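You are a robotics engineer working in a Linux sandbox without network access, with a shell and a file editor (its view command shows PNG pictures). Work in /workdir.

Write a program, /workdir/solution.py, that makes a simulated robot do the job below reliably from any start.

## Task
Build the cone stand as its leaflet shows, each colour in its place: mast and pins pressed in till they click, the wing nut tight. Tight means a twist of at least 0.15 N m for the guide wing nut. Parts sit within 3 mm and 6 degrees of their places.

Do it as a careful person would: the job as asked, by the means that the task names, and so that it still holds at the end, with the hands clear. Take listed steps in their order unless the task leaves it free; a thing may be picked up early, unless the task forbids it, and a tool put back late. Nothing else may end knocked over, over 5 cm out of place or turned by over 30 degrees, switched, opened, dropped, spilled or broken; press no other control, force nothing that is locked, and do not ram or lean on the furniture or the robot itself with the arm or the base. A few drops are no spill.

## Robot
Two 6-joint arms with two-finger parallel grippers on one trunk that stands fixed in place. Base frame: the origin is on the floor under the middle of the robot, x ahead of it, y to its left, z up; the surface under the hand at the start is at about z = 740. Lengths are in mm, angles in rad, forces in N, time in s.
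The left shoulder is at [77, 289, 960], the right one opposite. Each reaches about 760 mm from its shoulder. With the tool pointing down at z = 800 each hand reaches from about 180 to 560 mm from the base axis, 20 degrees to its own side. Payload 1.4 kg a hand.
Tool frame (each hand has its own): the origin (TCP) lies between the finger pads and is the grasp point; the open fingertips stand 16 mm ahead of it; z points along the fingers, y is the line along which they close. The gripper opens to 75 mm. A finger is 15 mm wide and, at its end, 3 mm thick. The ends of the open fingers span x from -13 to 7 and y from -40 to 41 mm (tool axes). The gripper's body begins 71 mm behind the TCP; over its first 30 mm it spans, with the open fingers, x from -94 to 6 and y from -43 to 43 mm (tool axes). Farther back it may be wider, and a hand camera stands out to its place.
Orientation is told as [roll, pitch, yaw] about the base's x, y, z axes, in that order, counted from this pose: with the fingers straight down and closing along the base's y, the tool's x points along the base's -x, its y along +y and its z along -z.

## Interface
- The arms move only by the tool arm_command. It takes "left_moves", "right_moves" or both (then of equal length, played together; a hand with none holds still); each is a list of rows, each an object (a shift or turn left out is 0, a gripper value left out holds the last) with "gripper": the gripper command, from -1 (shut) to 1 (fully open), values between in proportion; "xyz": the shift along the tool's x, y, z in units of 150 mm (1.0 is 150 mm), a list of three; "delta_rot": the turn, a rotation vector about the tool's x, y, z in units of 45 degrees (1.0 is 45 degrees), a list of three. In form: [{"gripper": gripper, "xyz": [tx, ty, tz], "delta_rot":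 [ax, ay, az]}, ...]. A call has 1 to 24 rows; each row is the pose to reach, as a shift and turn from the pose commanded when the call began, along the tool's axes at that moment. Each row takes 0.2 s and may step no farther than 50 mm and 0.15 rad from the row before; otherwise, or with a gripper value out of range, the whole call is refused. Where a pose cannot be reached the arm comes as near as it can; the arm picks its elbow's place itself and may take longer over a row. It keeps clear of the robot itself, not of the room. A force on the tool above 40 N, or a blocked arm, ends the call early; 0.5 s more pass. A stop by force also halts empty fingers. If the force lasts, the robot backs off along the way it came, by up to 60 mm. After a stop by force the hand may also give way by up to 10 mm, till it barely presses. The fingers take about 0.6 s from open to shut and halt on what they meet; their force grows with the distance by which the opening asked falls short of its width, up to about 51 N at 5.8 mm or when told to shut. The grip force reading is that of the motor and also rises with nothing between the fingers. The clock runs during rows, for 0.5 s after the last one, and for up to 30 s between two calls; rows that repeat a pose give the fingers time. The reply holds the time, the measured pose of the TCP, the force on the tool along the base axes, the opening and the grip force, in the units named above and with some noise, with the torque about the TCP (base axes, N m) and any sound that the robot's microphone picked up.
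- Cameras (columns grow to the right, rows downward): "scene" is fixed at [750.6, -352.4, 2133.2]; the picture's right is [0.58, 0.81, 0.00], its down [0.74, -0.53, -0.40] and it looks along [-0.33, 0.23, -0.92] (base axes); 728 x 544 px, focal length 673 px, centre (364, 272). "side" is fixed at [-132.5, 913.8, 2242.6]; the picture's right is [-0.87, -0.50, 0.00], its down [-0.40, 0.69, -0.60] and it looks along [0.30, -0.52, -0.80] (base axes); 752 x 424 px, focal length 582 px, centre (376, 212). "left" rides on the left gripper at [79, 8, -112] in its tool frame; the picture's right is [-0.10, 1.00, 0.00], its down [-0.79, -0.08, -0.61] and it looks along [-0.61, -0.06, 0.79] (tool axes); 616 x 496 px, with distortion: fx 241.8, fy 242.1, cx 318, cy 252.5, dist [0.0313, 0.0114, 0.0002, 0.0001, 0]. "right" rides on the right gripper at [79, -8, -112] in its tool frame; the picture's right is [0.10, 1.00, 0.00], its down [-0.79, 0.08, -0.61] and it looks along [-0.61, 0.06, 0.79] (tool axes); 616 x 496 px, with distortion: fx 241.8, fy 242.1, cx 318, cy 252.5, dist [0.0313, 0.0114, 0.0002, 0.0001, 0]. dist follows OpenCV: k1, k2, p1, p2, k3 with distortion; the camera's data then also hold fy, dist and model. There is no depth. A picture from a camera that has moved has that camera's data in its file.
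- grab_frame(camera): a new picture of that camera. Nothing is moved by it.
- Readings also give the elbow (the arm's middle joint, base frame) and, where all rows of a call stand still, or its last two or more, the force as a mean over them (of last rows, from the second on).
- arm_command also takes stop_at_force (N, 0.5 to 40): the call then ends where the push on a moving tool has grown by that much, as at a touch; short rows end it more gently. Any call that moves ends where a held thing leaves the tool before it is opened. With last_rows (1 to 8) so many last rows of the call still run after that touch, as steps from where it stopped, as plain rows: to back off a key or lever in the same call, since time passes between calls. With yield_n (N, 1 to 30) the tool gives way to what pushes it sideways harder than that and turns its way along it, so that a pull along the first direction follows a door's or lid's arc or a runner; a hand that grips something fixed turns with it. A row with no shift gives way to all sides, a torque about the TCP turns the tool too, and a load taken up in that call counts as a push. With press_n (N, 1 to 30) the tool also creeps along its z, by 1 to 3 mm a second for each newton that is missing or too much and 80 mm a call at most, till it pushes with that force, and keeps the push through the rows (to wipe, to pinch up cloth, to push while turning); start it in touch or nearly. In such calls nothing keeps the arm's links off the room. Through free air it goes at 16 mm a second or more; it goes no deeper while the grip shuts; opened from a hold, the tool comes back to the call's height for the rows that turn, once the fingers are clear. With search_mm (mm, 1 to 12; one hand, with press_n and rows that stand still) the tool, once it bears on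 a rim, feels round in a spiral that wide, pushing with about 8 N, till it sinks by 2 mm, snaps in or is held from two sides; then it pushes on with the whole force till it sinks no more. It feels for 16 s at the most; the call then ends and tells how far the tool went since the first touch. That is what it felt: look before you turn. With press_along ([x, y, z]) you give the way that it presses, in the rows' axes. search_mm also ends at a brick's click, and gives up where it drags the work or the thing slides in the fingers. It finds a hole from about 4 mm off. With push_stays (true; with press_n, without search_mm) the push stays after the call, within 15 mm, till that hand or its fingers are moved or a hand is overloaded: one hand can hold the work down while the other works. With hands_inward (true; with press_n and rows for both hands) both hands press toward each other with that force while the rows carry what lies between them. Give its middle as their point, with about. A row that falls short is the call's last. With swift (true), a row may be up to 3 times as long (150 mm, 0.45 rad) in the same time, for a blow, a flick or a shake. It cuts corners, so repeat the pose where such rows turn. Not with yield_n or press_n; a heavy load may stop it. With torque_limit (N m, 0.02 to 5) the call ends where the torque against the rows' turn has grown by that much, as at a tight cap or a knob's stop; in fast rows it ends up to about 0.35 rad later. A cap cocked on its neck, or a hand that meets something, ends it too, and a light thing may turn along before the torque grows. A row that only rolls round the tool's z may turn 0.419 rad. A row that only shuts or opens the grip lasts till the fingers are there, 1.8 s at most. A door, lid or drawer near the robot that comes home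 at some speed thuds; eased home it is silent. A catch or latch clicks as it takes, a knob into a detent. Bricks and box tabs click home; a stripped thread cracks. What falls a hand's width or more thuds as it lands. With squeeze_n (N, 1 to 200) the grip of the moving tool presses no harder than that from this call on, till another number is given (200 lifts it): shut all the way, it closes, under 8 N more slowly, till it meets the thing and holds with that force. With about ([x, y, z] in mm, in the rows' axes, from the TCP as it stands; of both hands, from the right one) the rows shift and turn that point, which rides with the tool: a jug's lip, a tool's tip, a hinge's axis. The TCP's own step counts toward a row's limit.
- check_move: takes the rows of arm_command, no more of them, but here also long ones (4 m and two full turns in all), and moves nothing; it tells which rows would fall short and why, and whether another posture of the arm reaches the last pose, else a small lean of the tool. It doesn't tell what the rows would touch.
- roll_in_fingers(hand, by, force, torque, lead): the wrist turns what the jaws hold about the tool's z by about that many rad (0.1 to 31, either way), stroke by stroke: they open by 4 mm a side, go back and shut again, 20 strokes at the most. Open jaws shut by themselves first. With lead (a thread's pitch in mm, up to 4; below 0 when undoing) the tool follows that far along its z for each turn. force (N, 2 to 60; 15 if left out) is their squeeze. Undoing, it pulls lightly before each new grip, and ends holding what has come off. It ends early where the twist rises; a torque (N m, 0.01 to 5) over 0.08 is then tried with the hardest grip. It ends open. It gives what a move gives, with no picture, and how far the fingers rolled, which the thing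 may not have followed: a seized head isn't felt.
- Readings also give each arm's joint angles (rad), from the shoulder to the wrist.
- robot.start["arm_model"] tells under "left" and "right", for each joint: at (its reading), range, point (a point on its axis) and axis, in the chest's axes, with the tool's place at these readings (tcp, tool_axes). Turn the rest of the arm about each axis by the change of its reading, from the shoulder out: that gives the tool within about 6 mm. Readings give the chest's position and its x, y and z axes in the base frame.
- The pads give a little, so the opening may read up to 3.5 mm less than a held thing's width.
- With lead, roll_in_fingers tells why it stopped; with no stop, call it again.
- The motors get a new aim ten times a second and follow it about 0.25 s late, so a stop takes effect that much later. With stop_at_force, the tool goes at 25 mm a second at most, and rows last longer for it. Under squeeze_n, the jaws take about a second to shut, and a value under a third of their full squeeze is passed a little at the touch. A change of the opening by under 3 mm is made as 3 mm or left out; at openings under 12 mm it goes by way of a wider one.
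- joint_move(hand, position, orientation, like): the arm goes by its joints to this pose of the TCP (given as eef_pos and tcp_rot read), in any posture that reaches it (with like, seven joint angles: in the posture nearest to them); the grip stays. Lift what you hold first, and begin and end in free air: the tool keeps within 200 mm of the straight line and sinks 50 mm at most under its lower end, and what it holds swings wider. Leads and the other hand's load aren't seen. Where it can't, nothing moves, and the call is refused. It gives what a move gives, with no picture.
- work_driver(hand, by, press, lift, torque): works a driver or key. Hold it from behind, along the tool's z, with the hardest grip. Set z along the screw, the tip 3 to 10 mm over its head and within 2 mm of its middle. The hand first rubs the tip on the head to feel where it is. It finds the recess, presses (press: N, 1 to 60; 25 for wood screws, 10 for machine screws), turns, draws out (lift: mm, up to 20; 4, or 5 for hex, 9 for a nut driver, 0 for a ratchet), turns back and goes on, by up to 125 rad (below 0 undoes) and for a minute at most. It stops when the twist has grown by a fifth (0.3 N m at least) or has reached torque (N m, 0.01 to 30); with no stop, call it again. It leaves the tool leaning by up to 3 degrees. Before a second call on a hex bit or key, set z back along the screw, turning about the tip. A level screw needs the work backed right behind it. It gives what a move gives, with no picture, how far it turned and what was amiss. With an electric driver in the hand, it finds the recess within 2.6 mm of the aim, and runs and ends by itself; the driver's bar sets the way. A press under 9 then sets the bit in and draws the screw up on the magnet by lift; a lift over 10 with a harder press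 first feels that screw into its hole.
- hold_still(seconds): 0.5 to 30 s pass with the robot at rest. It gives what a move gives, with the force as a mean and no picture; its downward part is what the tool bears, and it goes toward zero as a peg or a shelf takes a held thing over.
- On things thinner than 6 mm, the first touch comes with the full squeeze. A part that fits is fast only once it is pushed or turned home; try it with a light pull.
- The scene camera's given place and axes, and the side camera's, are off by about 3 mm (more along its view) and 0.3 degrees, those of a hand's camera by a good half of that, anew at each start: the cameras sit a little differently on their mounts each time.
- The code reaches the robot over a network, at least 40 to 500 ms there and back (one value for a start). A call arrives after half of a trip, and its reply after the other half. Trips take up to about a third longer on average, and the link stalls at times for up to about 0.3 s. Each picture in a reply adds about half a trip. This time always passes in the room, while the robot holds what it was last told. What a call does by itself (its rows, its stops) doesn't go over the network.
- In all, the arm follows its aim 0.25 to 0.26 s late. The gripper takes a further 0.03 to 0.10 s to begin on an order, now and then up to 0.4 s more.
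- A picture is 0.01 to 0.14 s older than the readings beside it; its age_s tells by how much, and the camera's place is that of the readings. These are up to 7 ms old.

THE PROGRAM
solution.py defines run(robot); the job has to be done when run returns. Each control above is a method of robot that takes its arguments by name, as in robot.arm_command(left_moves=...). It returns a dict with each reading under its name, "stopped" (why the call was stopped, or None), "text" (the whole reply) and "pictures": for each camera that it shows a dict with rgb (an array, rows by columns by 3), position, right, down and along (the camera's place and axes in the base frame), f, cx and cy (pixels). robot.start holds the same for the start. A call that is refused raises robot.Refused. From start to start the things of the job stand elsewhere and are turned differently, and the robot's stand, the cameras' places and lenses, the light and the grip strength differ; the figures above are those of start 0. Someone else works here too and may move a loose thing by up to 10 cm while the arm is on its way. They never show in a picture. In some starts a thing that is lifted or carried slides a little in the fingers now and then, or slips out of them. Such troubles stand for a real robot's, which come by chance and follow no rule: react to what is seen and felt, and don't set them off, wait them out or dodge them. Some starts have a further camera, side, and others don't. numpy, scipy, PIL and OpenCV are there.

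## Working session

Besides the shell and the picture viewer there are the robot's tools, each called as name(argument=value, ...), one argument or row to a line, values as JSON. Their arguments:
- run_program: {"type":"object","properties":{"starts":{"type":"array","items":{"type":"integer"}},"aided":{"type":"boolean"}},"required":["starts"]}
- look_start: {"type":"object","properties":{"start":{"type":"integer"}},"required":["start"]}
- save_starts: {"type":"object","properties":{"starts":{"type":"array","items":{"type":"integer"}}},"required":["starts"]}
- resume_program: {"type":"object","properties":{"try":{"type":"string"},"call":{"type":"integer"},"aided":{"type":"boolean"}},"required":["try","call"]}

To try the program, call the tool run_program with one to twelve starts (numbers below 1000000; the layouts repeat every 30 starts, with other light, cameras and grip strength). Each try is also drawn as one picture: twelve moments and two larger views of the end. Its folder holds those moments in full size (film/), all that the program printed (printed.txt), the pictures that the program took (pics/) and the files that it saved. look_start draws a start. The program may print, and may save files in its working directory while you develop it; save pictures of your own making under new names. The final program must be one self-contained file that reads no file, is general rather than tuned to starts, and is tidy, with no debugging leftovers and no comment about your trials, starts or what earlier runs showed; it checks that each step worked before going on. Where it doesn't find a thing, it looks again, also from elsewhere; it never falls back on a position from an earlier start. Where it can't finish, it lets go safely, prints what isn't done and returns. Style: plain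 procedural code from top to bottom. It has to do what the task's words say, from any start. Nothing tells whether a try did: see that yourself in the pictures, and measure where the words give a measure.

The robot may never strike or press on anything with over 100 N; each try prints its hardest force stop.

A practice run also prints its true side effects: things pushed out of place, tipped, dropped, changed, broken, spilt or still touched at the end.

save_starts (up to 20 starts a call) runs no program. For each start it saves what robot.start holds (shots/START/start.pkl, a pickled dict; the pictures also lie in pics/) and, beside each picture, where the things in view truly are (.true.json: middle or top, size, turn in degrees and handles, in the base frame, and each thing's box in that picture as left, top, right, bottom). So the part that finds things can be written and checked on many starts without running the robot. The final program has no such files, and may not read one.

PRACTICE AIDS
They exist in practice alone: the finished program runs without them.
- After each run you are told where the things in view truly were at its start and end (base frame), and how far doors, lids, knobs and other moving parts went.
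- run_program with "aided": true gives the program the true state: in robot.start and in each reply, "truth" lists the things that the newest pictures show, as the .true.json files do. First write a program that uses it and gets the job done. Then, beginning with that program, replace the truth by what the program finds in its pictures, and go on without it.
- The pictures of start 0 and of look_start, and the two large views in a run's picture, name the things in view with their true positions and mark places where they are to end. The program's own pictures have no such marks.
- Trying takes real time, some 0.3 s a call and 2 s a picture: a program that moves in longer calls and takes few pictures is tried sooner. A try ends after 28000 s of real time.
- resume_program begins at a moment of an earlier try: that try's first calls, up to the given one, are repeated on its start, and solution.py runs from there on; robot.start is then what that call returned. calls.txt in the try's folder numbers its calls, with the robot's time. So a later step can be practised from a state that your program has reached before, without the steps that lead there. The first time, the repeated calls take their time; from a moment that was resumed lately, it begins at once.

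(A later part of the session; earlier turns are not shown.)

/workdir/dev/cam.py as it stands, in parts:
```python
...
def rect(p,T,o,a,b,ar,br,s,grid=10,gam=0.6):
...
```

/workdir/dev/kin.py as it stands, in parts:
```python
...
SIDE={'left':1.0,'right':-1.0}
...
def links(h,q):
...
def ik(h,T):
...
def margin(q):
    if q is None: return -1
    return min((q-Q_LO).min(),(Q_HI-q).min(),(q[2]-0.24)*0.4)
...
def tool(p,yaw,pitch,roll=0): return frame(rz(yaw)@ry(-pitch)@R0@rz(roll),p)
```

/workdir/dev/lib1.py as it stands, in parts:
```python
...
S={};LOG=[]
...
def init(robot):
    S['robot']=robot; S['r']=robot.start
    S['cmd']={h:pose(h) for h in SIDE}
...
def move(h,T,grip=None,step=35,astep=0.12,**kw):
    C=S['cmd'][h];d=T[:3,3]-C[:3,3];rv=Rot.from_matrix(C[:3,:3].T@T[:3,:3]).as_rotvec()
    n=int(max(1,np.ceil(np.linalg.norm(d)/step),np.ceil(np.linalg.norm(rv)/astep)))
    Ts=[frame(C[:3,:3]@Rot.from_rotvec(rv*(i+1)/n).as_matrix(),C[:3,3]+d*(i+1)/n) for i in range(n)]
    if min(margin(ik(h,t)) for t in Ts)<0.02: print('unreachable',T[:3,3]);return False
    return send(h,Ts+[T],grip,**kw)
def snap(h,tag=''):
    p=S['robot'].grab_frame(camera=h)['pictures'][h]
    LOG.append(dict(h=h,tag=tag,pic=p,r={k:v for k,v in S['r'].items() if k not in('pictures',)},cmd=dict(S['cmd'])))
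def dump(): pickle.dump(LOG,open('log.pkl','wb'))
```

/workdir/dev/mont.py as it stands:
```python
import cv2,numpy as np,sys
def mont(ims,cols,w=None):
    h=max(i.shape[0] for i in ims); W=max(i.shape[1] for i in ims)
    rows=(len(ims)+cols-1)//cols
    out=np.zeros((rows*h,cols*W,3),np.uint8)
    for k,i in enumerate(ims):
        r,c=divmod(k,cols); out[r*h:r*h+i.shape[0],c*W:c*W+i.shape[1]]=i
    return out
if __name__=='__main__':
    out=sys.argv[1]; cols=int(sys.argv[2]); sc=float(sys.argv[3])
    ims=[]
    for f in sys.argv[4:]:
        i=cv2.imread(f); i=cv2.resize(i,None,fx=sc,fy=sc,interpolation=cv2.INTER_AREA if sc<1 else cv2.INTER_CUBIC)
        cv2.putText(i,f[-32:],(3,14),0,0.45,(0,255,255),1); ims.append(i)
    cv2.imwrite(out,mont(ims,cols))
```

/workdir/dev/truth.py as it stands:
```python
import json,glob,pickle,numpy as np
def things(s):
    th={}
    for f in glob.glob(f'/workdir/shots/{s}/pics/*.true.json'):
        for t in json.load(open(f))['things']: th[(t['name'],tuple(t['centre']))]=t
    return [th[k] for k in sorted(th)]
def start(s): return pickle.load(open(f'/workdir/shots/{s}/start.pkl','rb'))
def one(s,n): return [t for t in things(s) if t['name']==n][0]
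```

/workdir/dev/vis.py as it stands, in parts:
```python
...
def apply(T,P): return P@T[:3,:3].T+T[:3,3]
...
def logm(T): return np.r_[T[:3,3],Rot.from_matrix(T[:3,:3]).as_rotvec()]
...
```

View /workdir/dev/m1.png

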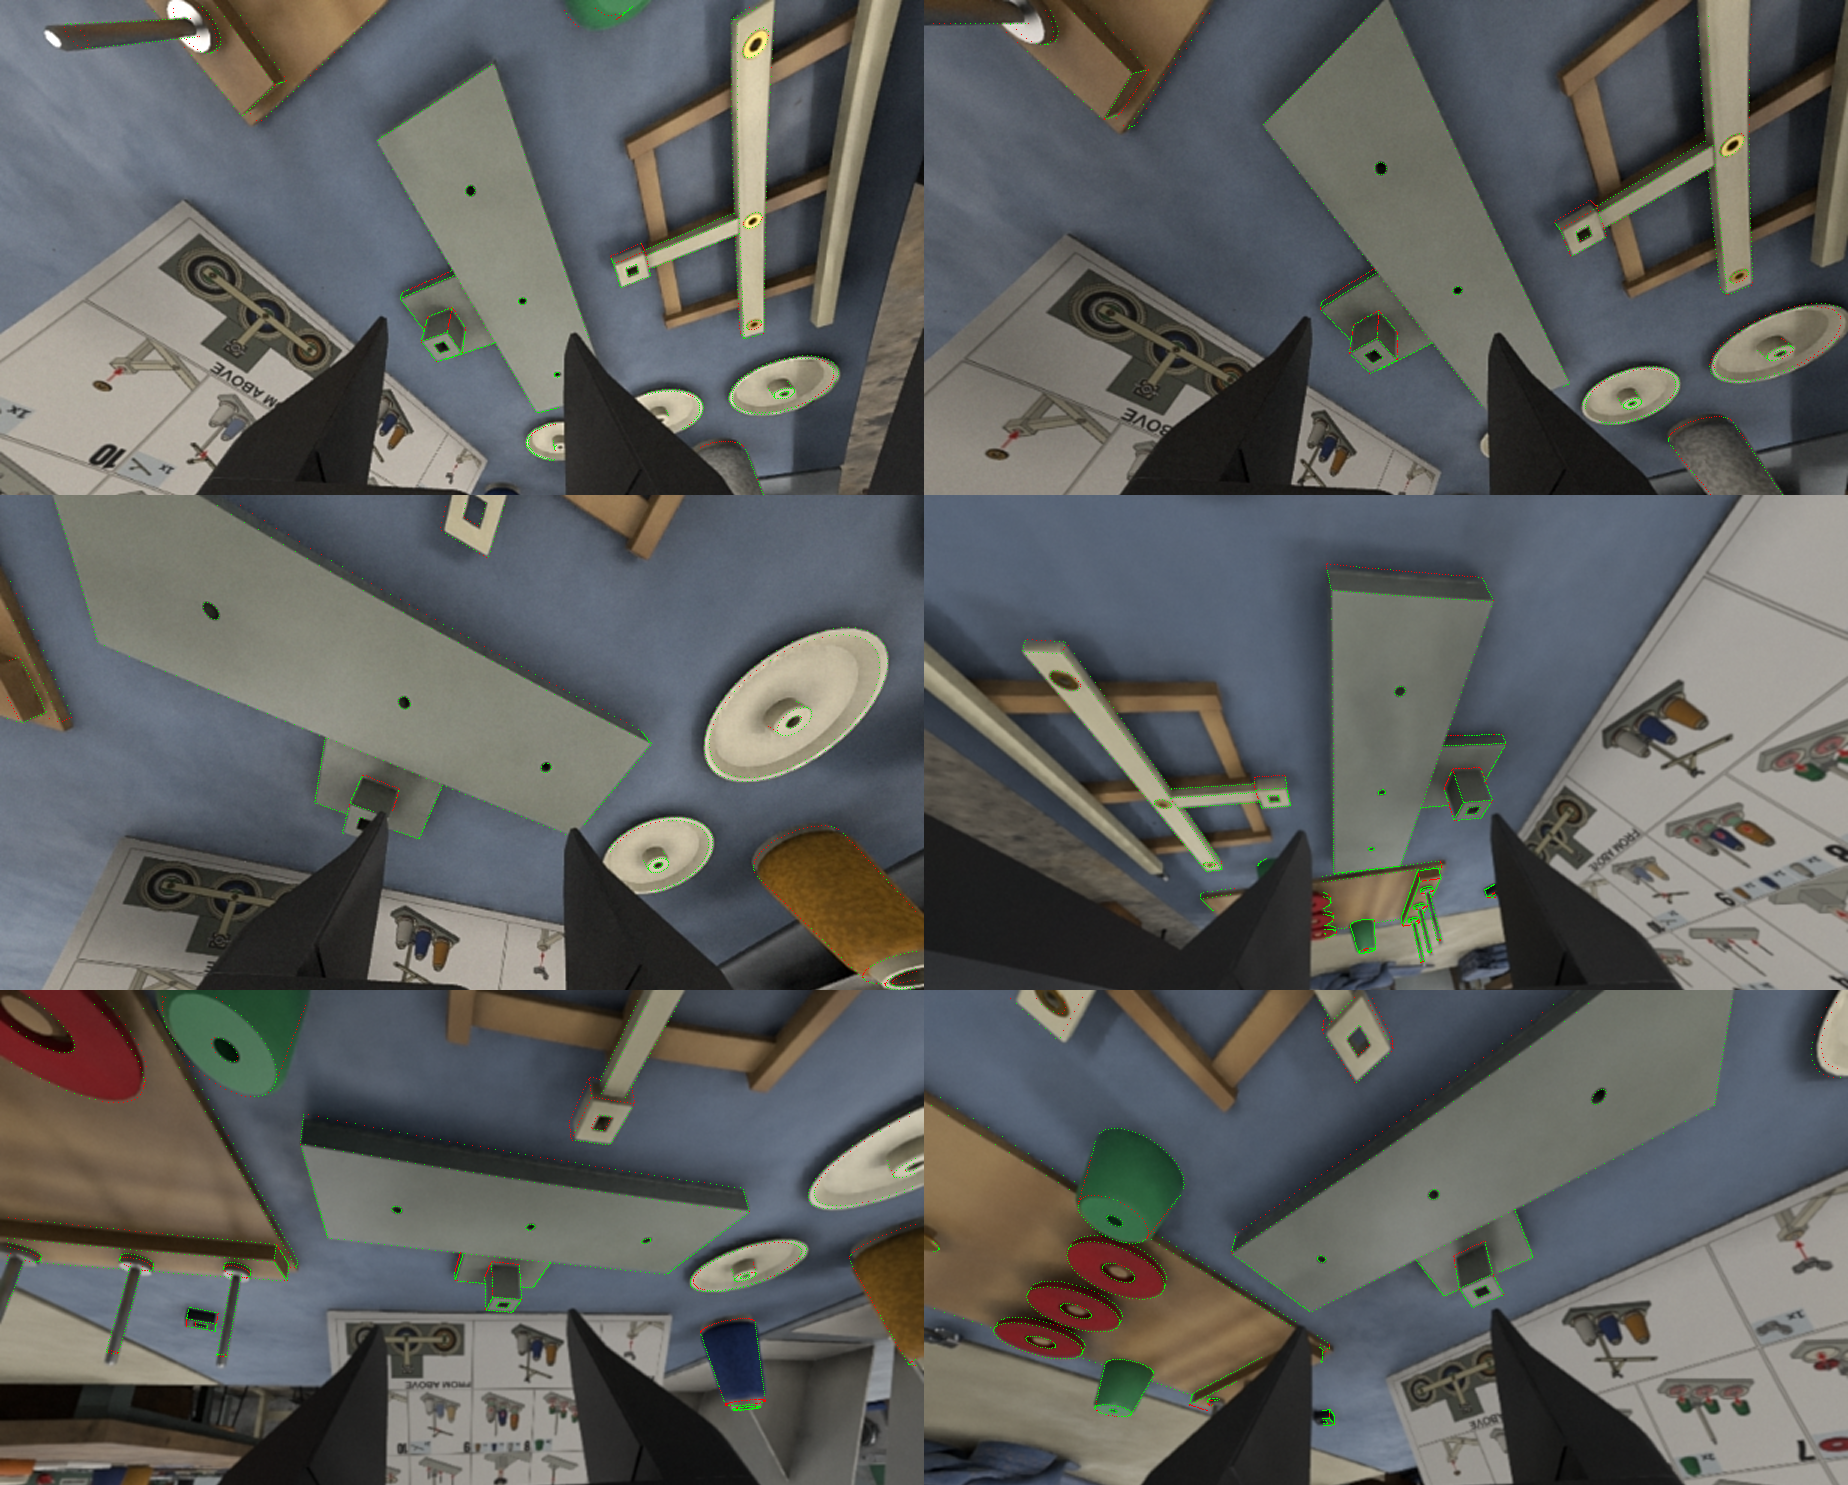

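```bash
cd /workdir/dev; cat > c2.py <<'E'
from ba import *
import sys,time
np.set_printoptions(precision=2,suppress=True,linewidth=170)
s=int(sys.argv[1])
L=[e for e in pickle.load(open(f'../runs/005_start{s}/log.pkl','rb')) if e['tag']=='base']
V=[view(e) for e in L];O=scene_objs(s);D=dict(DIM);D['pin_l']=82
for o in O: o['sig0']=o['sig'];o['sig']=[1e-3]*3+[1e-5]*3
for v in V: solve([v],O,D,Rs=(24,14,8,5))
for o in O: o['sig']=o['sig0']
dims=[k for k in D if k not in('b_y','b_x0','g_x','h_h','c_h','k_h','g_z0') and not k.startswith('m_')]
sd=solve(V,O,D,dims,Rs=(5,4,3,3,2,2,2))
print(' '.join(f'{k}={D[k]:.2f}' for k,e in zip(dims,sd)))
print(np.array([v['q'] for v in V]).mean(0),np.array([v['q'] for v in V]).min(0))
for o in O: print(o['kind'],logm(inv(o['T0'])@o['T'])*[1,1,1,57.3,57.3,57.3]) if o['kind'] in('base','pin','board','guide','pad') else 0
pickle.dump([dict(h=v['e']['h'],r=v['e']['r'],C=v['C'],C0=v['C0'],cov=v['cov'],q=v['q'],cmd=v['e']['cmd']) for v in V],open(f'cam{s}.pkl','wb'))
E
export OMP_NUM_THREADS=1 OPENBLAS_NUM_THREADS=1; (python3 c2.py 3 > o3.txt; ) & (python3 c2.py 0 > o0.txt; python3 c2.py 15 > o15.txt) ; wait; cat o3.txt; head -2 o0.txt o15.txt
```

```text
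b_h=18.93 b_x1=40.00 t_h=10.00 t_x=100.00 t_y=39.45 s_x=75.26 s_w=11.99 s_h=43.90 s_hole=5.00 p_y=95.09 p_r=3.09 h_r0=22.09 h_r1=16.57 h_hole=3.37 pad_r=27.70 pad_h=5.24 pad_hole=9.84 d_r=43.23 d_h=8.27 d_ri=43.23 d_hub=8.49 d_hubh=14.99 d_hole=3.13 c_w=12.56 c_hole=5.48 g_y=107.73 g_w=6.88 g_h=7.00 g_sw=5.89 g_boss=9.90 g_bh=13.06 g_hole=3.82 g_eye=4.71 bd_x=148.64 bd_y=105.20 bd_h=7.04 bl_x0=121.07 bl_x1=151.10 bl_y=99.96 bl_h=20.92 pin_r=-0.00 pin_l=81.24 pin_fr=8.31 pin_fh=-0.07 w_r=9.17 w_hole=7.08 w_h=0.43 k_r0=31.25 k_r1=21.62 k_z0=10.62 k_z1=108.60 k_tr=11.39 k_hole=11.39
[2037.89    0.77    0.27] [1184.      0.73    0.23]
board [-1.   -0.51 -0.02 -0.   -0.    0.02]
pad [-0.04 -0.45 -0.16  0.04  0.15 -0.  ]
pad [-0.19 -0.33  0.17 -0.43  0.45 -0.  ]
pad [-0.25 -0.02  0.36 -0.28  0.41 -0.  ]
base [ 0.4  -0.27  0.11 -0.   -0.01  0.23]
guide [ 0.84 -0.06 -1.83 -0.13  0.09  0.57]
pin [-0.83 -1.   -2.3  -0.02 -0.21 -0.  ]
pin [-0.52 -1.69 -2.72  0.08 -0.14 -0.  ]
pin [ 1.64 -0.13  5.35 -2.2  -5.26 -0.  ]
==> o0.txt <==
b_h=18.69 b_x1=40.00 t_h=10.00 t_x=100.00 t_y=39.56 s_x=75.23 s_w=12.00 s_h=43.77 s_hole=4.98 p_y=95.05 p_r=3.00 h_r0=22.34 h_r1=15.99 h_hole=3.42 pad_r=27.76 pad_h=5.34 pad_hole=9.87 d_r=43.37 d_h=7.54 d_ri=43.37 d_hub=8.74 d_hubh=14.18 d_hole=3.03 c_w=12.90 c_hole=5.48 g_y=107.84 g_w=6.89 g_h=6.96 g_sw=5.91 g_boss=9.91 g_bh=12.97 g_hole=3.78 g_eye=4.79 bd_x=149.23 bd_y=104.95 bd_h=7.11 bl_x0=119.76 bl_x1=149.90 bl_y=99.69 bl_h=20.92 pin_r=2.87 pin_l=76.60 pin_fr=8.46 pin_fh=0.19 w_r=8.94 w_hole=8.94 w_h=0.03 k_r0=31.26 k_r1=21.72 k_z0=10.11 k_z1=107.73 k_tr=13.78 k_hole=13.78
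[2038.45    0.79    0.28] [1003.      0.7     0.23]

==> o15.txt <==
b_h=18.68 b_x1=40.00 t_h=10.00 t_x=100.00 t_y=39.51 s_x=75.18 s_w=12.00 s_h=43.73 s_hole=4.85 p_y=95.05 p_r=2.91 h_r0=22.18 h_r1=16.06 h_hole=3.27 pad_r=27.68 pad_h=5.15 pad_hole=9.78 d_r=43.38 d_h=7.59 d_ri=43.38 d_hub=8.74 d_hubh=14.31 d_hole=3.02 c_w=12.42 c_hole=12.53 g_y=107.79 g_w=6.95 g_h=6.87 g_sw=5.96 g_boss=9.92 g_bh=12.99 g_hole=3.75 g_eye=4.71 bd_x=154.30 bd_y=105.43 bd_h=6.83 bl_x0=119.68 bl_x1=149.68 bl_y=100.25 bl_h=20.64 pin_r=2.86 pin_l=76.73 pin_fr=8.57 pin_fh=0.16 w_r=8.80 w_hole=0.27 w_h=-0.64 k_r0=31.41 k_r1=21.47 k_z0=9.11 k_z1=107.23 k_tr=13.83 k_hole=13.83
[2154.89    0.76    0.29] [1281.      0.71    0.26]
```

```bash
cd /workdir/dev; cat > c3.py <<'E'
from ba import *
np.set_printoptions(precision=2,suppress=True,linewidth=170)
for s in (3,):
  V=pickle.load(open(f'cam{s}.pkl','rb'))
  for h in('right','left'):
    prev=None
    for v in V:
        if v['h']!=h: continue
        T=toolT(v['r'],h);M=inv(T)@v['C0'];Tt=v['C']@inv(M);q=ik(h,T);qt=ik(h,Tt);qc=ik(h,v['cmd'][h])
        print(np.degrees(q).round(0).astype(int),np.degrees(qt-q),Tt[:3,3]-T[:3,3],''.join('+' if x>0 else '-' for x in q-(q if prev is None else prev)),np.degrees(qc-q).round(1));prev=q
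    print()
E
python3 c3.py
```

```text
[ 24  17  99  55  87 -35] [ 0.16 -0.34 -0.05  0.48  0.96  3.22] [-2.69 -0.94  2.29] ------ [-0.4  0.5 -0.4  0.4 -0.4 -0.7]
[ 16  12 109  44  66 -50] [-0.11 -0.24 -0.1   0.79  0.88  2.82] [-3.33 -2.89  1.1 ] --+--- [-0.4 -0.7  0.6 -0.6 -0.6 -0.4]
[ 28  39  69  76  93 -26] [-0.01  0.02 -0.4   0.22  0.93  3.3 ] [ 0.04 -0.5   1.81] ++-+++ [ 0.2  1.4 -1.8  0.9  0.3  0.4]
[29 38 72 69 91 55] [-0.01 -0.52  0.55 -0.19  1.33  3.23] [ 1.99 -1.86  0.5 ] +-+--+ [ 0.3 -0.7  0.1 -0.1  0.2  0.5]
[ 33  22  99  45  86 -27] [-0.17 -0.45  0.31  0.35  1.07  3.17] [-2.03 -3.78  1.28] +-+--- [ 0.2 -1.   0.9 -0.7 -0.6 -0.5]
[ 40  21 103  37 101  40] [-0.03 -0.94  1.02 -0.24  1.09  3.09] [-0.4  -2.55  1.57] +-+-++ [ 0.1  0.1  0.3 -0.2  0.3  0.1]
[28 22 99 46 88 -7] [ 0.09 -0.67  0.49  0.08  0.99  3.14] [-2.22 -1.04  1.9 ] -+-+-- [-0.5  0.6 -0.8  0.4 -0.5 -0.7]
[ 23  23  90  62  85 -45] [ 0.21 -0.3  -0.06  0.46  1.04  3.29] [-2.94 -1.22  2.43] -+-+-- [-0.1  0.5 -0.9  0.7 -0.3 -0.4]
[ 23  27  92  54  85 -27] [ 0.12 -0.36  0.08  0.32  0.91  3.13] [-2.3  -0.69  2.09] +++-++ [-0.2  0.8  0.1 -0.2  0.1  0.5]
[ 29  20 110  35 101  44] [-0.16 -0.74  0.66 -0.06  0.93  3.06] [ 0.34 -2.26  1.73] +-+-++ [ 0.3 -0.7  0.4 -0.2  0.4  0.3]
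[32 35 80 59 92  1] [-0.08 -0.58  0.51 -0.04  1.16  3.3 ] [-0.56 -2.02  1.76] ++-+-- [ 0.2  1.  -1.   0.5 -0.4 -0.3]
[29 36 82 56 88 -7] [ 0.17 -0.54  0.44  0.04  1.11  3.22] [-1.89 -0.54  1.89] -++--- [-0.3  0.2  0.6 -0.2 -0.5 -0.4]
[ 39  11 119  23  98  30] [-0.08 -1.    1.05 -0.13  0.99  3.  ] [-1.5  -3.08  1.12] +-+-++ [ 0.7 -0.4  0.3 -0.5  0.6  0.7]
[ 30  17 108  34  80 -25] [ 0.1  -0.63  0.37  0.46  1.02  3.07] [-3.47 -2.28  1.58] -+-+-- [-0.2  0.7 -0.9  0.8 -0.3 -0.5]
[  7   1 129  26  65 -30] [-0.24 -0.62  0.21  0.7   0.67  2.8 ] [-3.84 -1.91  1.13] --+--- [ 0.1 -0.9  0.6 -0.1 -0.1  0.1]
[ 36  40  63  74  87 -29] [-0.05 -0.14 -0.14  0.38  1.03  3.3 ] [-1.04 -2.14  1.96] ++-+++ [ 0.4  1.4 -1.4  0.8  0.6 -0. ]
[36 40 75 59 91 16] [ 0.27 -0.38  0.45 -0.01  1.16  3.22] [-1.32  0.22  0.68] --+-++ [-0.4 -0.7  0.4 -0.6  0.1  0.2]
[ 20   8 115  39  86  -1] [ 0.04 -0.64  0.39  0.2   0.89  3.05] [-2.18 -0.82  1.43] --+--- [-0.2 -1.3  0.5  0.1 -0.4 -0.5]
[ 25  39  68  76  91 -11] [-0.15 -0.16 -0.17  0.03  0.89  3.29] [ 0.75 -0.85  1.74] ++-++- [ 0.5  0.6 -0.7  0.6  0.4 -0.3]
[ 32  20 106  37  95  32] [-0.15 -0.8   0.8  -0.15  0.98  3.04] [-0.26 -2.4   1.41] +-+-++ [ 0.4 -0.8  0.8 -0.5  0.6  0.5]
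[ 29  13 118  25  85   0] [ 0.02 -0.79  0.63  0.21  0.93  3.02] [-2.85 -1.86  1.35] --+--- [-0.3 -0.7  0.2  0.  -0.3 -0.3]
[ 21   5 127  22  83  -3] [-0.04 -0.8   0.49  0.34  0.83  2.97] [-2.91 -1.51  1.39] --+--- [-0.5 -1.   0.7 -0.1 -0.6 -0.6]

[48 30 82 52 99 30] [ 0.46  0.3  -0.32  0.06  1.54 -2.43] [ 2.    1.69 -0.4 ] ------ [ 0.4  0.8 -0.4  0.   0.2 -0.1]
[46 52 47 73 96 26] [ 0.67  0.7  -1.04  0.36  1.57 -2.42] [ 1.2  -0.22 -0.91] -+-+-- [-0.3  0.5  0.5 -0.5 -0.2 -0.1]
[ 39  16 111  25  77 -36] [ 0.88  0.13 -0.22 -0.07  1.74 -2.33] [ 2.03 -1.43  0.52] --+--- [-0.3 -0.8  0.4 -0.2 -0.6 -0.5]
[ 53  54  42  74 104  46] [ 0.41  1.01 -1.43  0.59  1.53 -2.48] [ 2.02  1.06 -1.56] ++-+++ [ 0.3  2.2 -3.   1.6  0.2  0.3]
[56 31 88 32 98  1] [ 0.44  0.61 -0.56  0.18  1.7  -2.54] [ 3.23  0.8  -1.  ] +-+--- [ 0.2 -0.9  0.5 -0.7 -0.4 -0.5]
[49 48 56 64 97 16] [ 0.75  0.76 -1.07  0.36  1.61 -2.47] [ 1.34 -1.11 -0.78] -+-+-+ [-0.3  1.5 -1.9  1.2 -0.5  0.3]
[ 24  17 113  26  56 -49] [ 0.89 -0.32  0.23 -0.53  1.72 -2.07] [ 1.89 -1.44 -0.22] --+--- [-0.5 -0.2 -0.2  0.4 -0.7 -1.1]
[ 58  18 110  18 105  10] [ 0.49  0.27 -0.22  0.02  1.61 -2.68] [2.41 1.53 0.52] ++--++ [-0.1  0.9 -1.2  1.1  0.4  0.1]
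[ 39  29  90  37  75 -17] [ 0.73  0.21 -0.28 -0.08  1.79 -2.37] [ 2.38 -0.57 -0.95] -+-+-- [-0.4  0.9 -0.9  0.7 -0.5 -1. ]
[ 53  62  28  81 104  51] [ 0.42  1.64 -2.69  1.24  1.53 -2.47] [ 1.67  1.19 -1.91] ++-+++ [ 0.3  0.5 -0.  -0.1  0.5  0.4]
[ 67  54  48  70 124  82] [ 0.45  1.21 -1.35  0.78  1.54 -2.35] [ 0.18  1.08 -2.75] +-+-++ [ 0.2 -0.1  0.6 -0.4  0.5  0.3]
[55 46 59 54 97  5] [ 0.74  0.81 -1.01  0.3   1.72 -2.49] [ 1.34 -1.51 -1.14] --+--- [-0.2  0.6 -0.5  0.3 -0.4 -0.5]
[48 39 71 55 97 30] [ 0.76  0.5  -0.45  0.05  1.67 -2.52] [ 0.6  -0.01 -1.72] --++-+ [-0.2 -0.6 -0.2  0.3 -0.3  0.4]
[ 43  38  73  54  84 -20] [ 0.79  0.62 -0.83  0.18  1.71 -2.31] [ 2.49 -1.94 -0.78] --+--- [-0.2 -0.5 -0.4  0.8 -0.4 -0.4]
[ 35  13 117  18  72 -32] [ 0.89 -0.02 -0.12 -0.05  1.79 -2.33] [ 1.9  -0.86  0.33] --+--- [-0.4 -0.8  0.5 -0.3 -0.5 -0.7]
[ 35  20 103  30  67 -53] [ 0.5   0.06 -0.13 -0.23  1.64 -2.29] [ 3.68 -0.21  0.18] ++-+-- [ 0.2  0.9 -1.3  1.2 -0.6 -0.7]
[ 57  32  88  30 102  12] [ 0.42  0.39 -0.34  0.09  1.64 -2.69] [ 2.7   1.61 -0.55] ++--++ [ 0.4  0.8 -0.6  0.3  0.6  0.5]
[ 56  29  91  36 106  25] [ 0.8   0.43 -0.39  0.09  1.62 -2.58] [ 0.19 -0.18 -0.34] --++++ [-0.1 -0.8  0.4  0.6  0.3  0.5]
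[53 43 63 54 98 26] [ 0.73  0.65 -0.72  0.17  1.72 -2.59] [ 0.87 -0.46 -1.73] -+-+-+ [-0.4  0.8 -1.4  1.  -0.4  0.3]
[ 57  39  75  46 107  38] [ 0.42  0.62 -0.53  0.21  1.6  -2.59] [ 1.95  1.76 -1.64] +-+-++ [ 0.2 -0.9  0.   0.2  0.4  0.4]
[47 29 91 35 89  1] [ 0.78  0.36 -0.33  0.04  1.76 -2.49] [ 1.4  -0.22 -0.99] --+--- [-0.1 -0.7  0.1 -0.2 -0.5 -0.3]
[49 54 43 74 97 34] [ 0.38  0.75 -1.03  0.3   1.54 -2.5 ] [ 2.63  1.37 -1.62] ++-+++ [ 0.3  1.6 -1.9  1.1  0.4  0.6]
```

```bash
cd /workdir/dev; cat > c4.py <<'E'
from ba import *
np.set_printoptions(precision=2,suppress=True,linewidth=170)
def jac(h,q):
    L=links(h,q);T=L[-1];s=SIDE[h];ax=[(0,0,-s),(0,1,0),(0,1,0),(0,1,0),(-s,0,0),(0,1,0)]
    A=np.array([l[:3,:3]@a for l,a in zip(L,ax)]);P=np.array([l[:3,3] for l in L[:6]])
    return np.vstack([T[:3,:3].T@np.cross(A,T[:3,3]-P).T,T[:3,:3].T@A.T]),A,P,L
def grav(h,q):
    J,A,P,L=jac(h,q)
    ms=[(1,1.4,apply(L[1],np.array([0,0,132.]))),(2,1.0,apply(L[2],np.array([-55,0,120.]))),(3,.45,apply(L[3],np.array([0,0,60.]))),(4,.4,L[4][:3,3]),(5,.65,apply(L[6],np.array([-42,0,-85.])))]
    return np.array([sum(m*A[j]@np.cross(c-P[j],(0,0,-9.8e-3)) for k,m,c in ms if k>=j) for j in range(6)])
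for s in (3,0,15):
  V=pickle.load(open(f'cam{s}.pkl','rb'))
  for h in('right','left'):
    X=[];Y=[];prev=None
    for v in V:
        if v['h']!=h: continue
        T=toolT(v['r'],h);M=inv(T)@v['C0'];Tt=v['C']@inv(M);q=ik(h,T);qc=ik(h,v['cmd'][h])
        J=jac(h,q)[0];g=grav(h,q);d=np.clip((q-(q if prev is None else prev))/0.006,-1,1)
        if prev is not None: X.append(np.hstack([np.eye(6),J,J*g,J*d]));Y.append(logm(inv(T)@Tt))
        prev=q
    X=np.array(X);Y=np.array(Y);w=np.array([1,1,1,200,200,200.])/0.3
    pr=np.r_[[5]*3,[.05]*3,[.02]*6,[.003]*6,[.004]*6]
    for name,m in(('tool',range(6)),('+off',range(12)),('+grav',range(18)),('+play',range(24))):
        m=list(m);A=(X[:,:,m]*w[:,None]).reshape(-1,len(m));x=np.linalg.solve(A.T@A+np.diag(1/pr[m]**2),A.T@(Y*w).ravel())
        r=Y-X[:,:,m]@x;print(s,h,name,r.std(0)*[1,1,1,57.3,57.3,57.3])
    print('   tool',x[:3],np.degrees(x[3:6]),'off',np.degrees(x[6:12]),'\n   grav',np.degrees(x[12:18]),'play',np.degrees(x[18:]))
print(g)
E
python3 c4.py
```

```text
3 right tool [1.54 1.45 0.64 0.19 0.57 0.14]
3 right +off [0.6  0.75 0.32 0.09 0.12 0.15]
3 right +grav [0.45 0.71 0.27 0.09 0.08 0.15]
3 right +play [0.35 0.28 0.21 0.07 0.07 0.06]
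   tool [-0.72  1.65 -3.03] [-0.27 -0.16  2.81] off [ 0.19 -0.74 -0.66 -0.46  1.28  0.52] 
   grav [ 0.    0.06  0.27  0.28 -0.03  0.  ] play [-0.14 -0.06 -0.04 -0.03 -0.08 -0.04]
3 left tool [0.78 1.1  0.65 0.23 0.71 0.13]
3 left +off [0.7  1.07 0.78 0.09 0.11 0.13]
3 left +grav [0.64 1.05 0.65 0.09 0.08 0.13]
3 left +play [0.41 0.31 0.48 0.06 0.07 0.08]
   tool [-1.22  1.97 -1.26] [-0.33 -0.07  2.14] off [ 0.54 -0.11 -0.7  -0.39  1.31 -0.42] 
   grav [ 0.    0.05  0.11  0.3   0.03 -0.  ] play [-0.16 -0.06 -0.03 -0.03 -0.07 -0.05]
0 right tool [1.82 1.74 0.74 0.58 0.39 0.2 ]
0 right +off [0.72 0.81 0.55 0.13 0.15 0.16]
0 right +grav [0.57 0.72 0.38 0.13 0.1  0.16]
0 right +play [0.4  0.31 0.29 0.11 0.1  0.07]
   tool [ 2.24  0.68 -2.72] [-0.18  0.11  0.34] off [-0.71  0.52 -2.78  0.89 -0.72  0.08] 
   grav [ 0.    0.01  0.46  0.18 -0.13  0.  ] play [-0.15 -0.08 -0.05 -0.03 -0.07 -0.04]
0 left tool [4.38 2.82 2.1  1.22 0.66 0.73]
0 left +off [1.74 1.91 2.57 0.31 0.25 0.31]
0 left +grav [0.78 1.92 1.09 0.2  0.25 0.27]
0 left +play [0.73 1.28 1.08 0.24 0.21 0.22]
   tool [ 3.17  0.26 -0.69] [-0.2  -0.48  0.06] off [ 0.64 -3.96  1.59 -2.81 -0.52 -0.02] 
   grav [ 0.    0.27  0.03  0.48  0.74 -0.  ] play [-0.2  -0.08 -0.05 -0.05 -0.2  -0.01]
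15 right tool [0.99 1.56 1.47 0.44 0.75 0.29]
15 right +off [0.91 0.73 1.1  0.13 0.15 0.2 ]
15 right +grav [0.49 0.76 0.47 0.14 0.13 0.19]
15 right +play [0.37 0.63 0.46 0.14 0.12 0.14]
   tool [ 2.35  1.98 -2.38] [-0.35 -0.36  0.75] off [-0.55 -2.64  0.13 -1.31 -1.44  0.2 ] 
   grav [0.   0.16 0.3  0.48 0.12 0.01] play [-0.1  -0.09 -0.11 -0.09 -0.11  0.01]
15 left tool [1.3  1.1  1.03 0.3  0.2  0.17]
15 left +off [0.75 1.07 1.21 0.16 0.12 0.11]
15 left +grav [0.47 1.02 0.66 0.11 0.13 0.11]
15 left +play [0.28 0.74 0.54 0.12 0.11 0.1 ]
   tool [ 3.24 -1.93 -1.92] [-0.19 -0.36 -1.15] off [ 0.38 -1.53  0.1  -0.76  0.38  0.26] 
   grav [ 0.    0.12  0.11  0.14  0.55 -0.  ] play [-0.13 -0.03 -0.02 -0.02 -0.12 -0.04]
[ 0.   12.35  5.23  0.41 -0.06 -0.  ]
```

```bash
cd /workdir
cat > dev/e2.py <<'E'
def run(robot):
    init(robot); D=np.radians
    NUT={21:(345,-312),13:(272,-82),17:(335,-385),23:(497,-220)}
    tr=robot.start['truth']
    B=[t for t in tr if t['name']=='stand base'][0]['centre'];bx,by=B[:2]
    W=[t for t in tr if t['name']=='brass washer'][0]['centre']
    C=[t for t in tr if t['name']=='mast collar'][0]['centre']
    s={124:21,-41:13,-17:17,5:23}[int(by)];nut=NUT[s]
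    def look(h,tgt,yaw,pit,dist,tag,ang=0.3,zmin=830):
        T=tool((0,0,0),D(yaw),D(pit));a=T[:3,:3]@np.array([-np.sin(ang),0,np.cos(ang)])
        T[:3,3]=np.array(tgt)-a*dist-T[:3,:3]@np.array([79,0,-112])
        T[2,3]=max(T[2,3],zmin)
        if margin(ik(h,T))<0.05: print('no',tag,yaw,pit);return
        U=S['cmd'][h].copy();U[2,3]=max(U[2,3],900);V=T.copy();V[2,3]=max(V[2,3],900)
        move(h,U)
        if move(h,V) and move(h,T): snap(h,tag)
    move('left',tool((330,250,980),0,D(10)))
    for yaw,pit in((0,0),(60,0),(-60,0),(0,25),(50,30),(-45,30),(100,0)):
        look('right',(*nut,750),yaw,pit,150,'nut',0.35,785 if s in(13,21) else 800)
    for yaw,pit in((0,0),(30,30)): look('right',W,yaw,pit,160,'washer',0.35,815)
    for yaw,pit in((0,10),(25,35),(-15,50),(35,55)): look('right',(W[0]+243,W[1],800),yaw,pit,215,'pin',0.3,835)
    for yaw,pit in((0,0),(50,0),(70,25),(30,30)): look('right',(bx-235,by-90,760),yaw,pit,160,'mast',0.35,800)
    look('right',(bx-190,by,760),60,10,250,'rack');look('right',(bx-190,by,760),20,0,250,'rack')
    move('right',tool((300,-300,950),0,D(10)))
    ds=sorted(t['centre'] for t in tr if t['name']=='cone dish');ks=sorted(t['centre'] for t in tr if t['name']=='topstitch cone')
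    for yaw,pit in((0,0),(-10,25),(-30,40)): look('left',ds[1],yaw,pit,180,'dish',0.35,800)
    for yaw,pit in((0,10),(10,45),(25,60)): look('left',ks[2],yaw,pit,260,'cone',0.3,890)
    dump()
E
cat dev/kin.py dev/lib1.py dev/e2.py > solution.py
```

```text
(no output)
```

run_program(
  starts=[13,21],
  aided=true,
)

```text
start 13: the program ran to its end; ended at 130 s after 92 calls; force stops 0; side effects: none; picture: runs/007_start13/film.png
truly, at the start (base frame, mm): stand base middle [532.0, -41.0, 762.0], turned -88.0 degrees; cone dish middle [332.0, 140.0, 748.0], turned -81.0 degrees; felt pad middle [415.0, -263.0, 760.0], turned 180.0 degrees; cone holder middle [491.0, -489.0, 765.0], turned -155.0 degrees; topstitch cone middle [641.0, 302.0, 798.0], turned 167.0 degrees; cone dish middle [457.0, 170.0, 748.0], turned -180.0 degrees; felt pad middle [415.0, -335.0, 760.0], turned 180.0 degrees; cone holder middle [730.0, -344.0, 765.0], turned -61.0 degrees; topstitch cone middle [493.0, 285.0, 798.0], turned -169.0 degrees; cone dish middle [577.0, 174.0, 748.0], turned 177.0 degrees; felt pad middle [415.0, -407.0, 760.0], turned 180.0 degrees; cone holder middle [310.0, -471.0, 765.0], turned 9.0 degrees; topstitch cone middle [330.0, 277.0, 798.0], turned 106.0 degrees; mast collar middle [271.0, -358.0, 747.0], turned -36.0 degrees; thread guide middle [391.0, -49.0, 758.0], turned -89.0 degrees; brass washer middle [335.0, -335.0, 758.0], turned 180.0 degrees
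truly, at the end (base frame, mm): stand base middle [532.0, -41.0, 762.0], turned -88.0 degrees; cone dish middle [332.0, 140.0, 748.0], turned -81.0 degrees; felt pad middle [415.0, -263.0, 760.0], turned 180.0 degrees; cone holder middle [491.0, -489.0, 765.0], turned -155.0 degrees; topstitch cone middle [641.0, 302.0, 798.0], turned 167.0 degrees; cone dish middle [457.0, 170.0, 748.0], turned -180.0 degrees; felt pad middle [415.0, -335.0, 760.0], turned 180.0 degrees; cone holder middle [730.0, -344.0, 765.0], turned -61.0 degrees; topstitch cone middle [493.0, 285.0, 798.0], turned -169.0 degrees; cone dish middle [577.0, 174.0, 748.0], turned 177.0 degrees; felt pad middle [415.0, -407.0, 760.0], turned 180.0 degrees; cone holder middle [310.0, -471.0, 765.0], turned 9.0 degrees; topstitch cone middle [330.0, 277.0, 798.0], turned 106.0 degrees; mast collar middle [271.0, -358.0, 747.0], turned -36.0 degrees; thread guide middle [391.0, -49.0, 758.0], turned -89.0 degrees; brass washer middle [335.0, -335.0, 758.0], turned 180.0 degrees
STOP None ["right hand out of reach, approached as far as the arm can: row 4 (row 4: the arm would meet the robot's body; short by 13.0 mm and 0.0 rad)"]
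STOP None ["right hand out of reach, approached as far as the arm can: row 4 (row 4: the arm would meet the robot's body; short by 20.0 mm and 0.0 rad)"]
no pin 0 10
no cone 0 10

start 21: the program ran to its end; ended at 119 s after 88 calls; force stops 0; side effects: none; picture: runs/007_start21/film.png
truly, at the start (base frame, mm): stand base middle [537.0, 124.0, 762.0], turned -90.0 degrees; cone dish middle [344.0, 349.0, 748.0], turned -10.0 degrees; felt pad middle [410.0, -105.0, 760.0], turned -180.0 degrees; cone holder middle [681.0, -146.0, 765.0], turned 9.0 degrees; topstitch cone middle [400.0, 474.0, 798.0], turned 40.0 degrees; cone dish middle [453.0, 330.0, 748.0], turned 180.0 degrees; felt pad middle [411.0, -177.0, 760.0], turned -180.0 degrees; cone holder middle [492.0, -149.0, 773.0], turned -153.0 degrees; topstitch cone middle [600.0, 454.0, 798.0], turned -163.0 degrees; cone dish middle [585.0, 330.0, 748.0], turned 178.0 degrees; felt pad middle [412.0, -249.0, 760.0], turned -180.0 degrees; cone holder middle [526.0, -265.0, 773.0], turned -81.0 degrees; topstitch cone middle [297.0, 467.0, 798.0], turned 149.0 degrees; mast collar middle [296.0, -272.0, 755.0], turned 86.0 degrees; thread guide middle [382.0, 80.0, 758.0], turned -96.0 degrees; brass washer middle [331.0, -178.0, 758.0], turned -180.0 degrees
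truly, at the end (base frame, mm): stand base middle [537.0, 124.0, 762.0], turned -90.0 degrees; cone dish middle [344.0, 349.0, 748.0], turned -10.0 degrees; felt pad middle [410.0, -105.0, 760.0], turned -180.0 degrees; cone holder middle [681.0, -146.0, 765.0], turned 9.0 degrees; topstitch cone middle [400.0, 474.0, 798.0], turned 40.0 degrees; cone dish middle [453.0, 330.0, 748.0], turned 180.0 degrees; felt pad middle [411.0, -177.0, 760.0], turned -180.0 degrees; cone holder middle [492.0, -149.0, 773.0], turned -153.0 degrees; topstitch cone middle [600.0, 454.0, 798.0], turned -163.0 degrees; cone dish middle [585.0, 330.0, 748.0], turned 178.0 degrees; felt pad middle [412.0, -249.0, 760.0], turned -180.0 degrees; cone holder middle [526.0, -265.0, 773.0], turned -81.0 degrees; topstitch cone middle [297.0, 467.0, 798.0], turned 149.0 degrees; mast collar middle [296.0, -272.0, 755.0], turned 86.0 degrees; thread guide middle [382.0, 80.0, 758.0], turned -96.0 degrees; brass washer middle [331.0, -178.0, 758.0], turned -180.0 degrees
no pin 0 10
STOP None ['right hand out of reach, approached as far as the arm can: row 6 (row 6: the arm would meet the other arm; short by 11.0 mm and 0.105 rad)']
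no rack 20 0
no cone 0 10
```

```bash
cd /workdir; python3 - <<'E'
import pickle,cv2,sys,glob
sys.path.insert(0,'dev')
from mont import mont
import numpy as np
ims=[]
for s in (13,21):
    L=pickle.load(open(sorted(glob.glob(f'runs/*_start{s}/log.pkl'))[-1],'rb'));print([e['tag'] for e in L])
    ims+=[cv2.resize(e['pic']['rgb'][95:255,220:420,::-1],None,fx=2.3,fy=2.3,interpolation=cv2.INTER_CUBIC) for e in L if e['tag']=='nut']
cv2.imwrite('dev/m1.png',mont(ims,4))
E
```

```text
['nut', 'nut', 'nut', 'nut', 'nut', 'washer', 'washer', 'pin', 'pin', 'pin', 'mast', 'mast', 'mast', 'mast', 'rack', 'rack', 'dish', 'dish', 'dish', 'cone', 'cone']
['nut', 'nut', 'nut', 'nut', 'nut', 'nut', 'nut', 'washer', 'washer', 'pin', 'pin', 'pin', 'mast', 'mast', 'mast', 'mast', 'dish', 'dish', 'dish', 'cone', 'cone']
```

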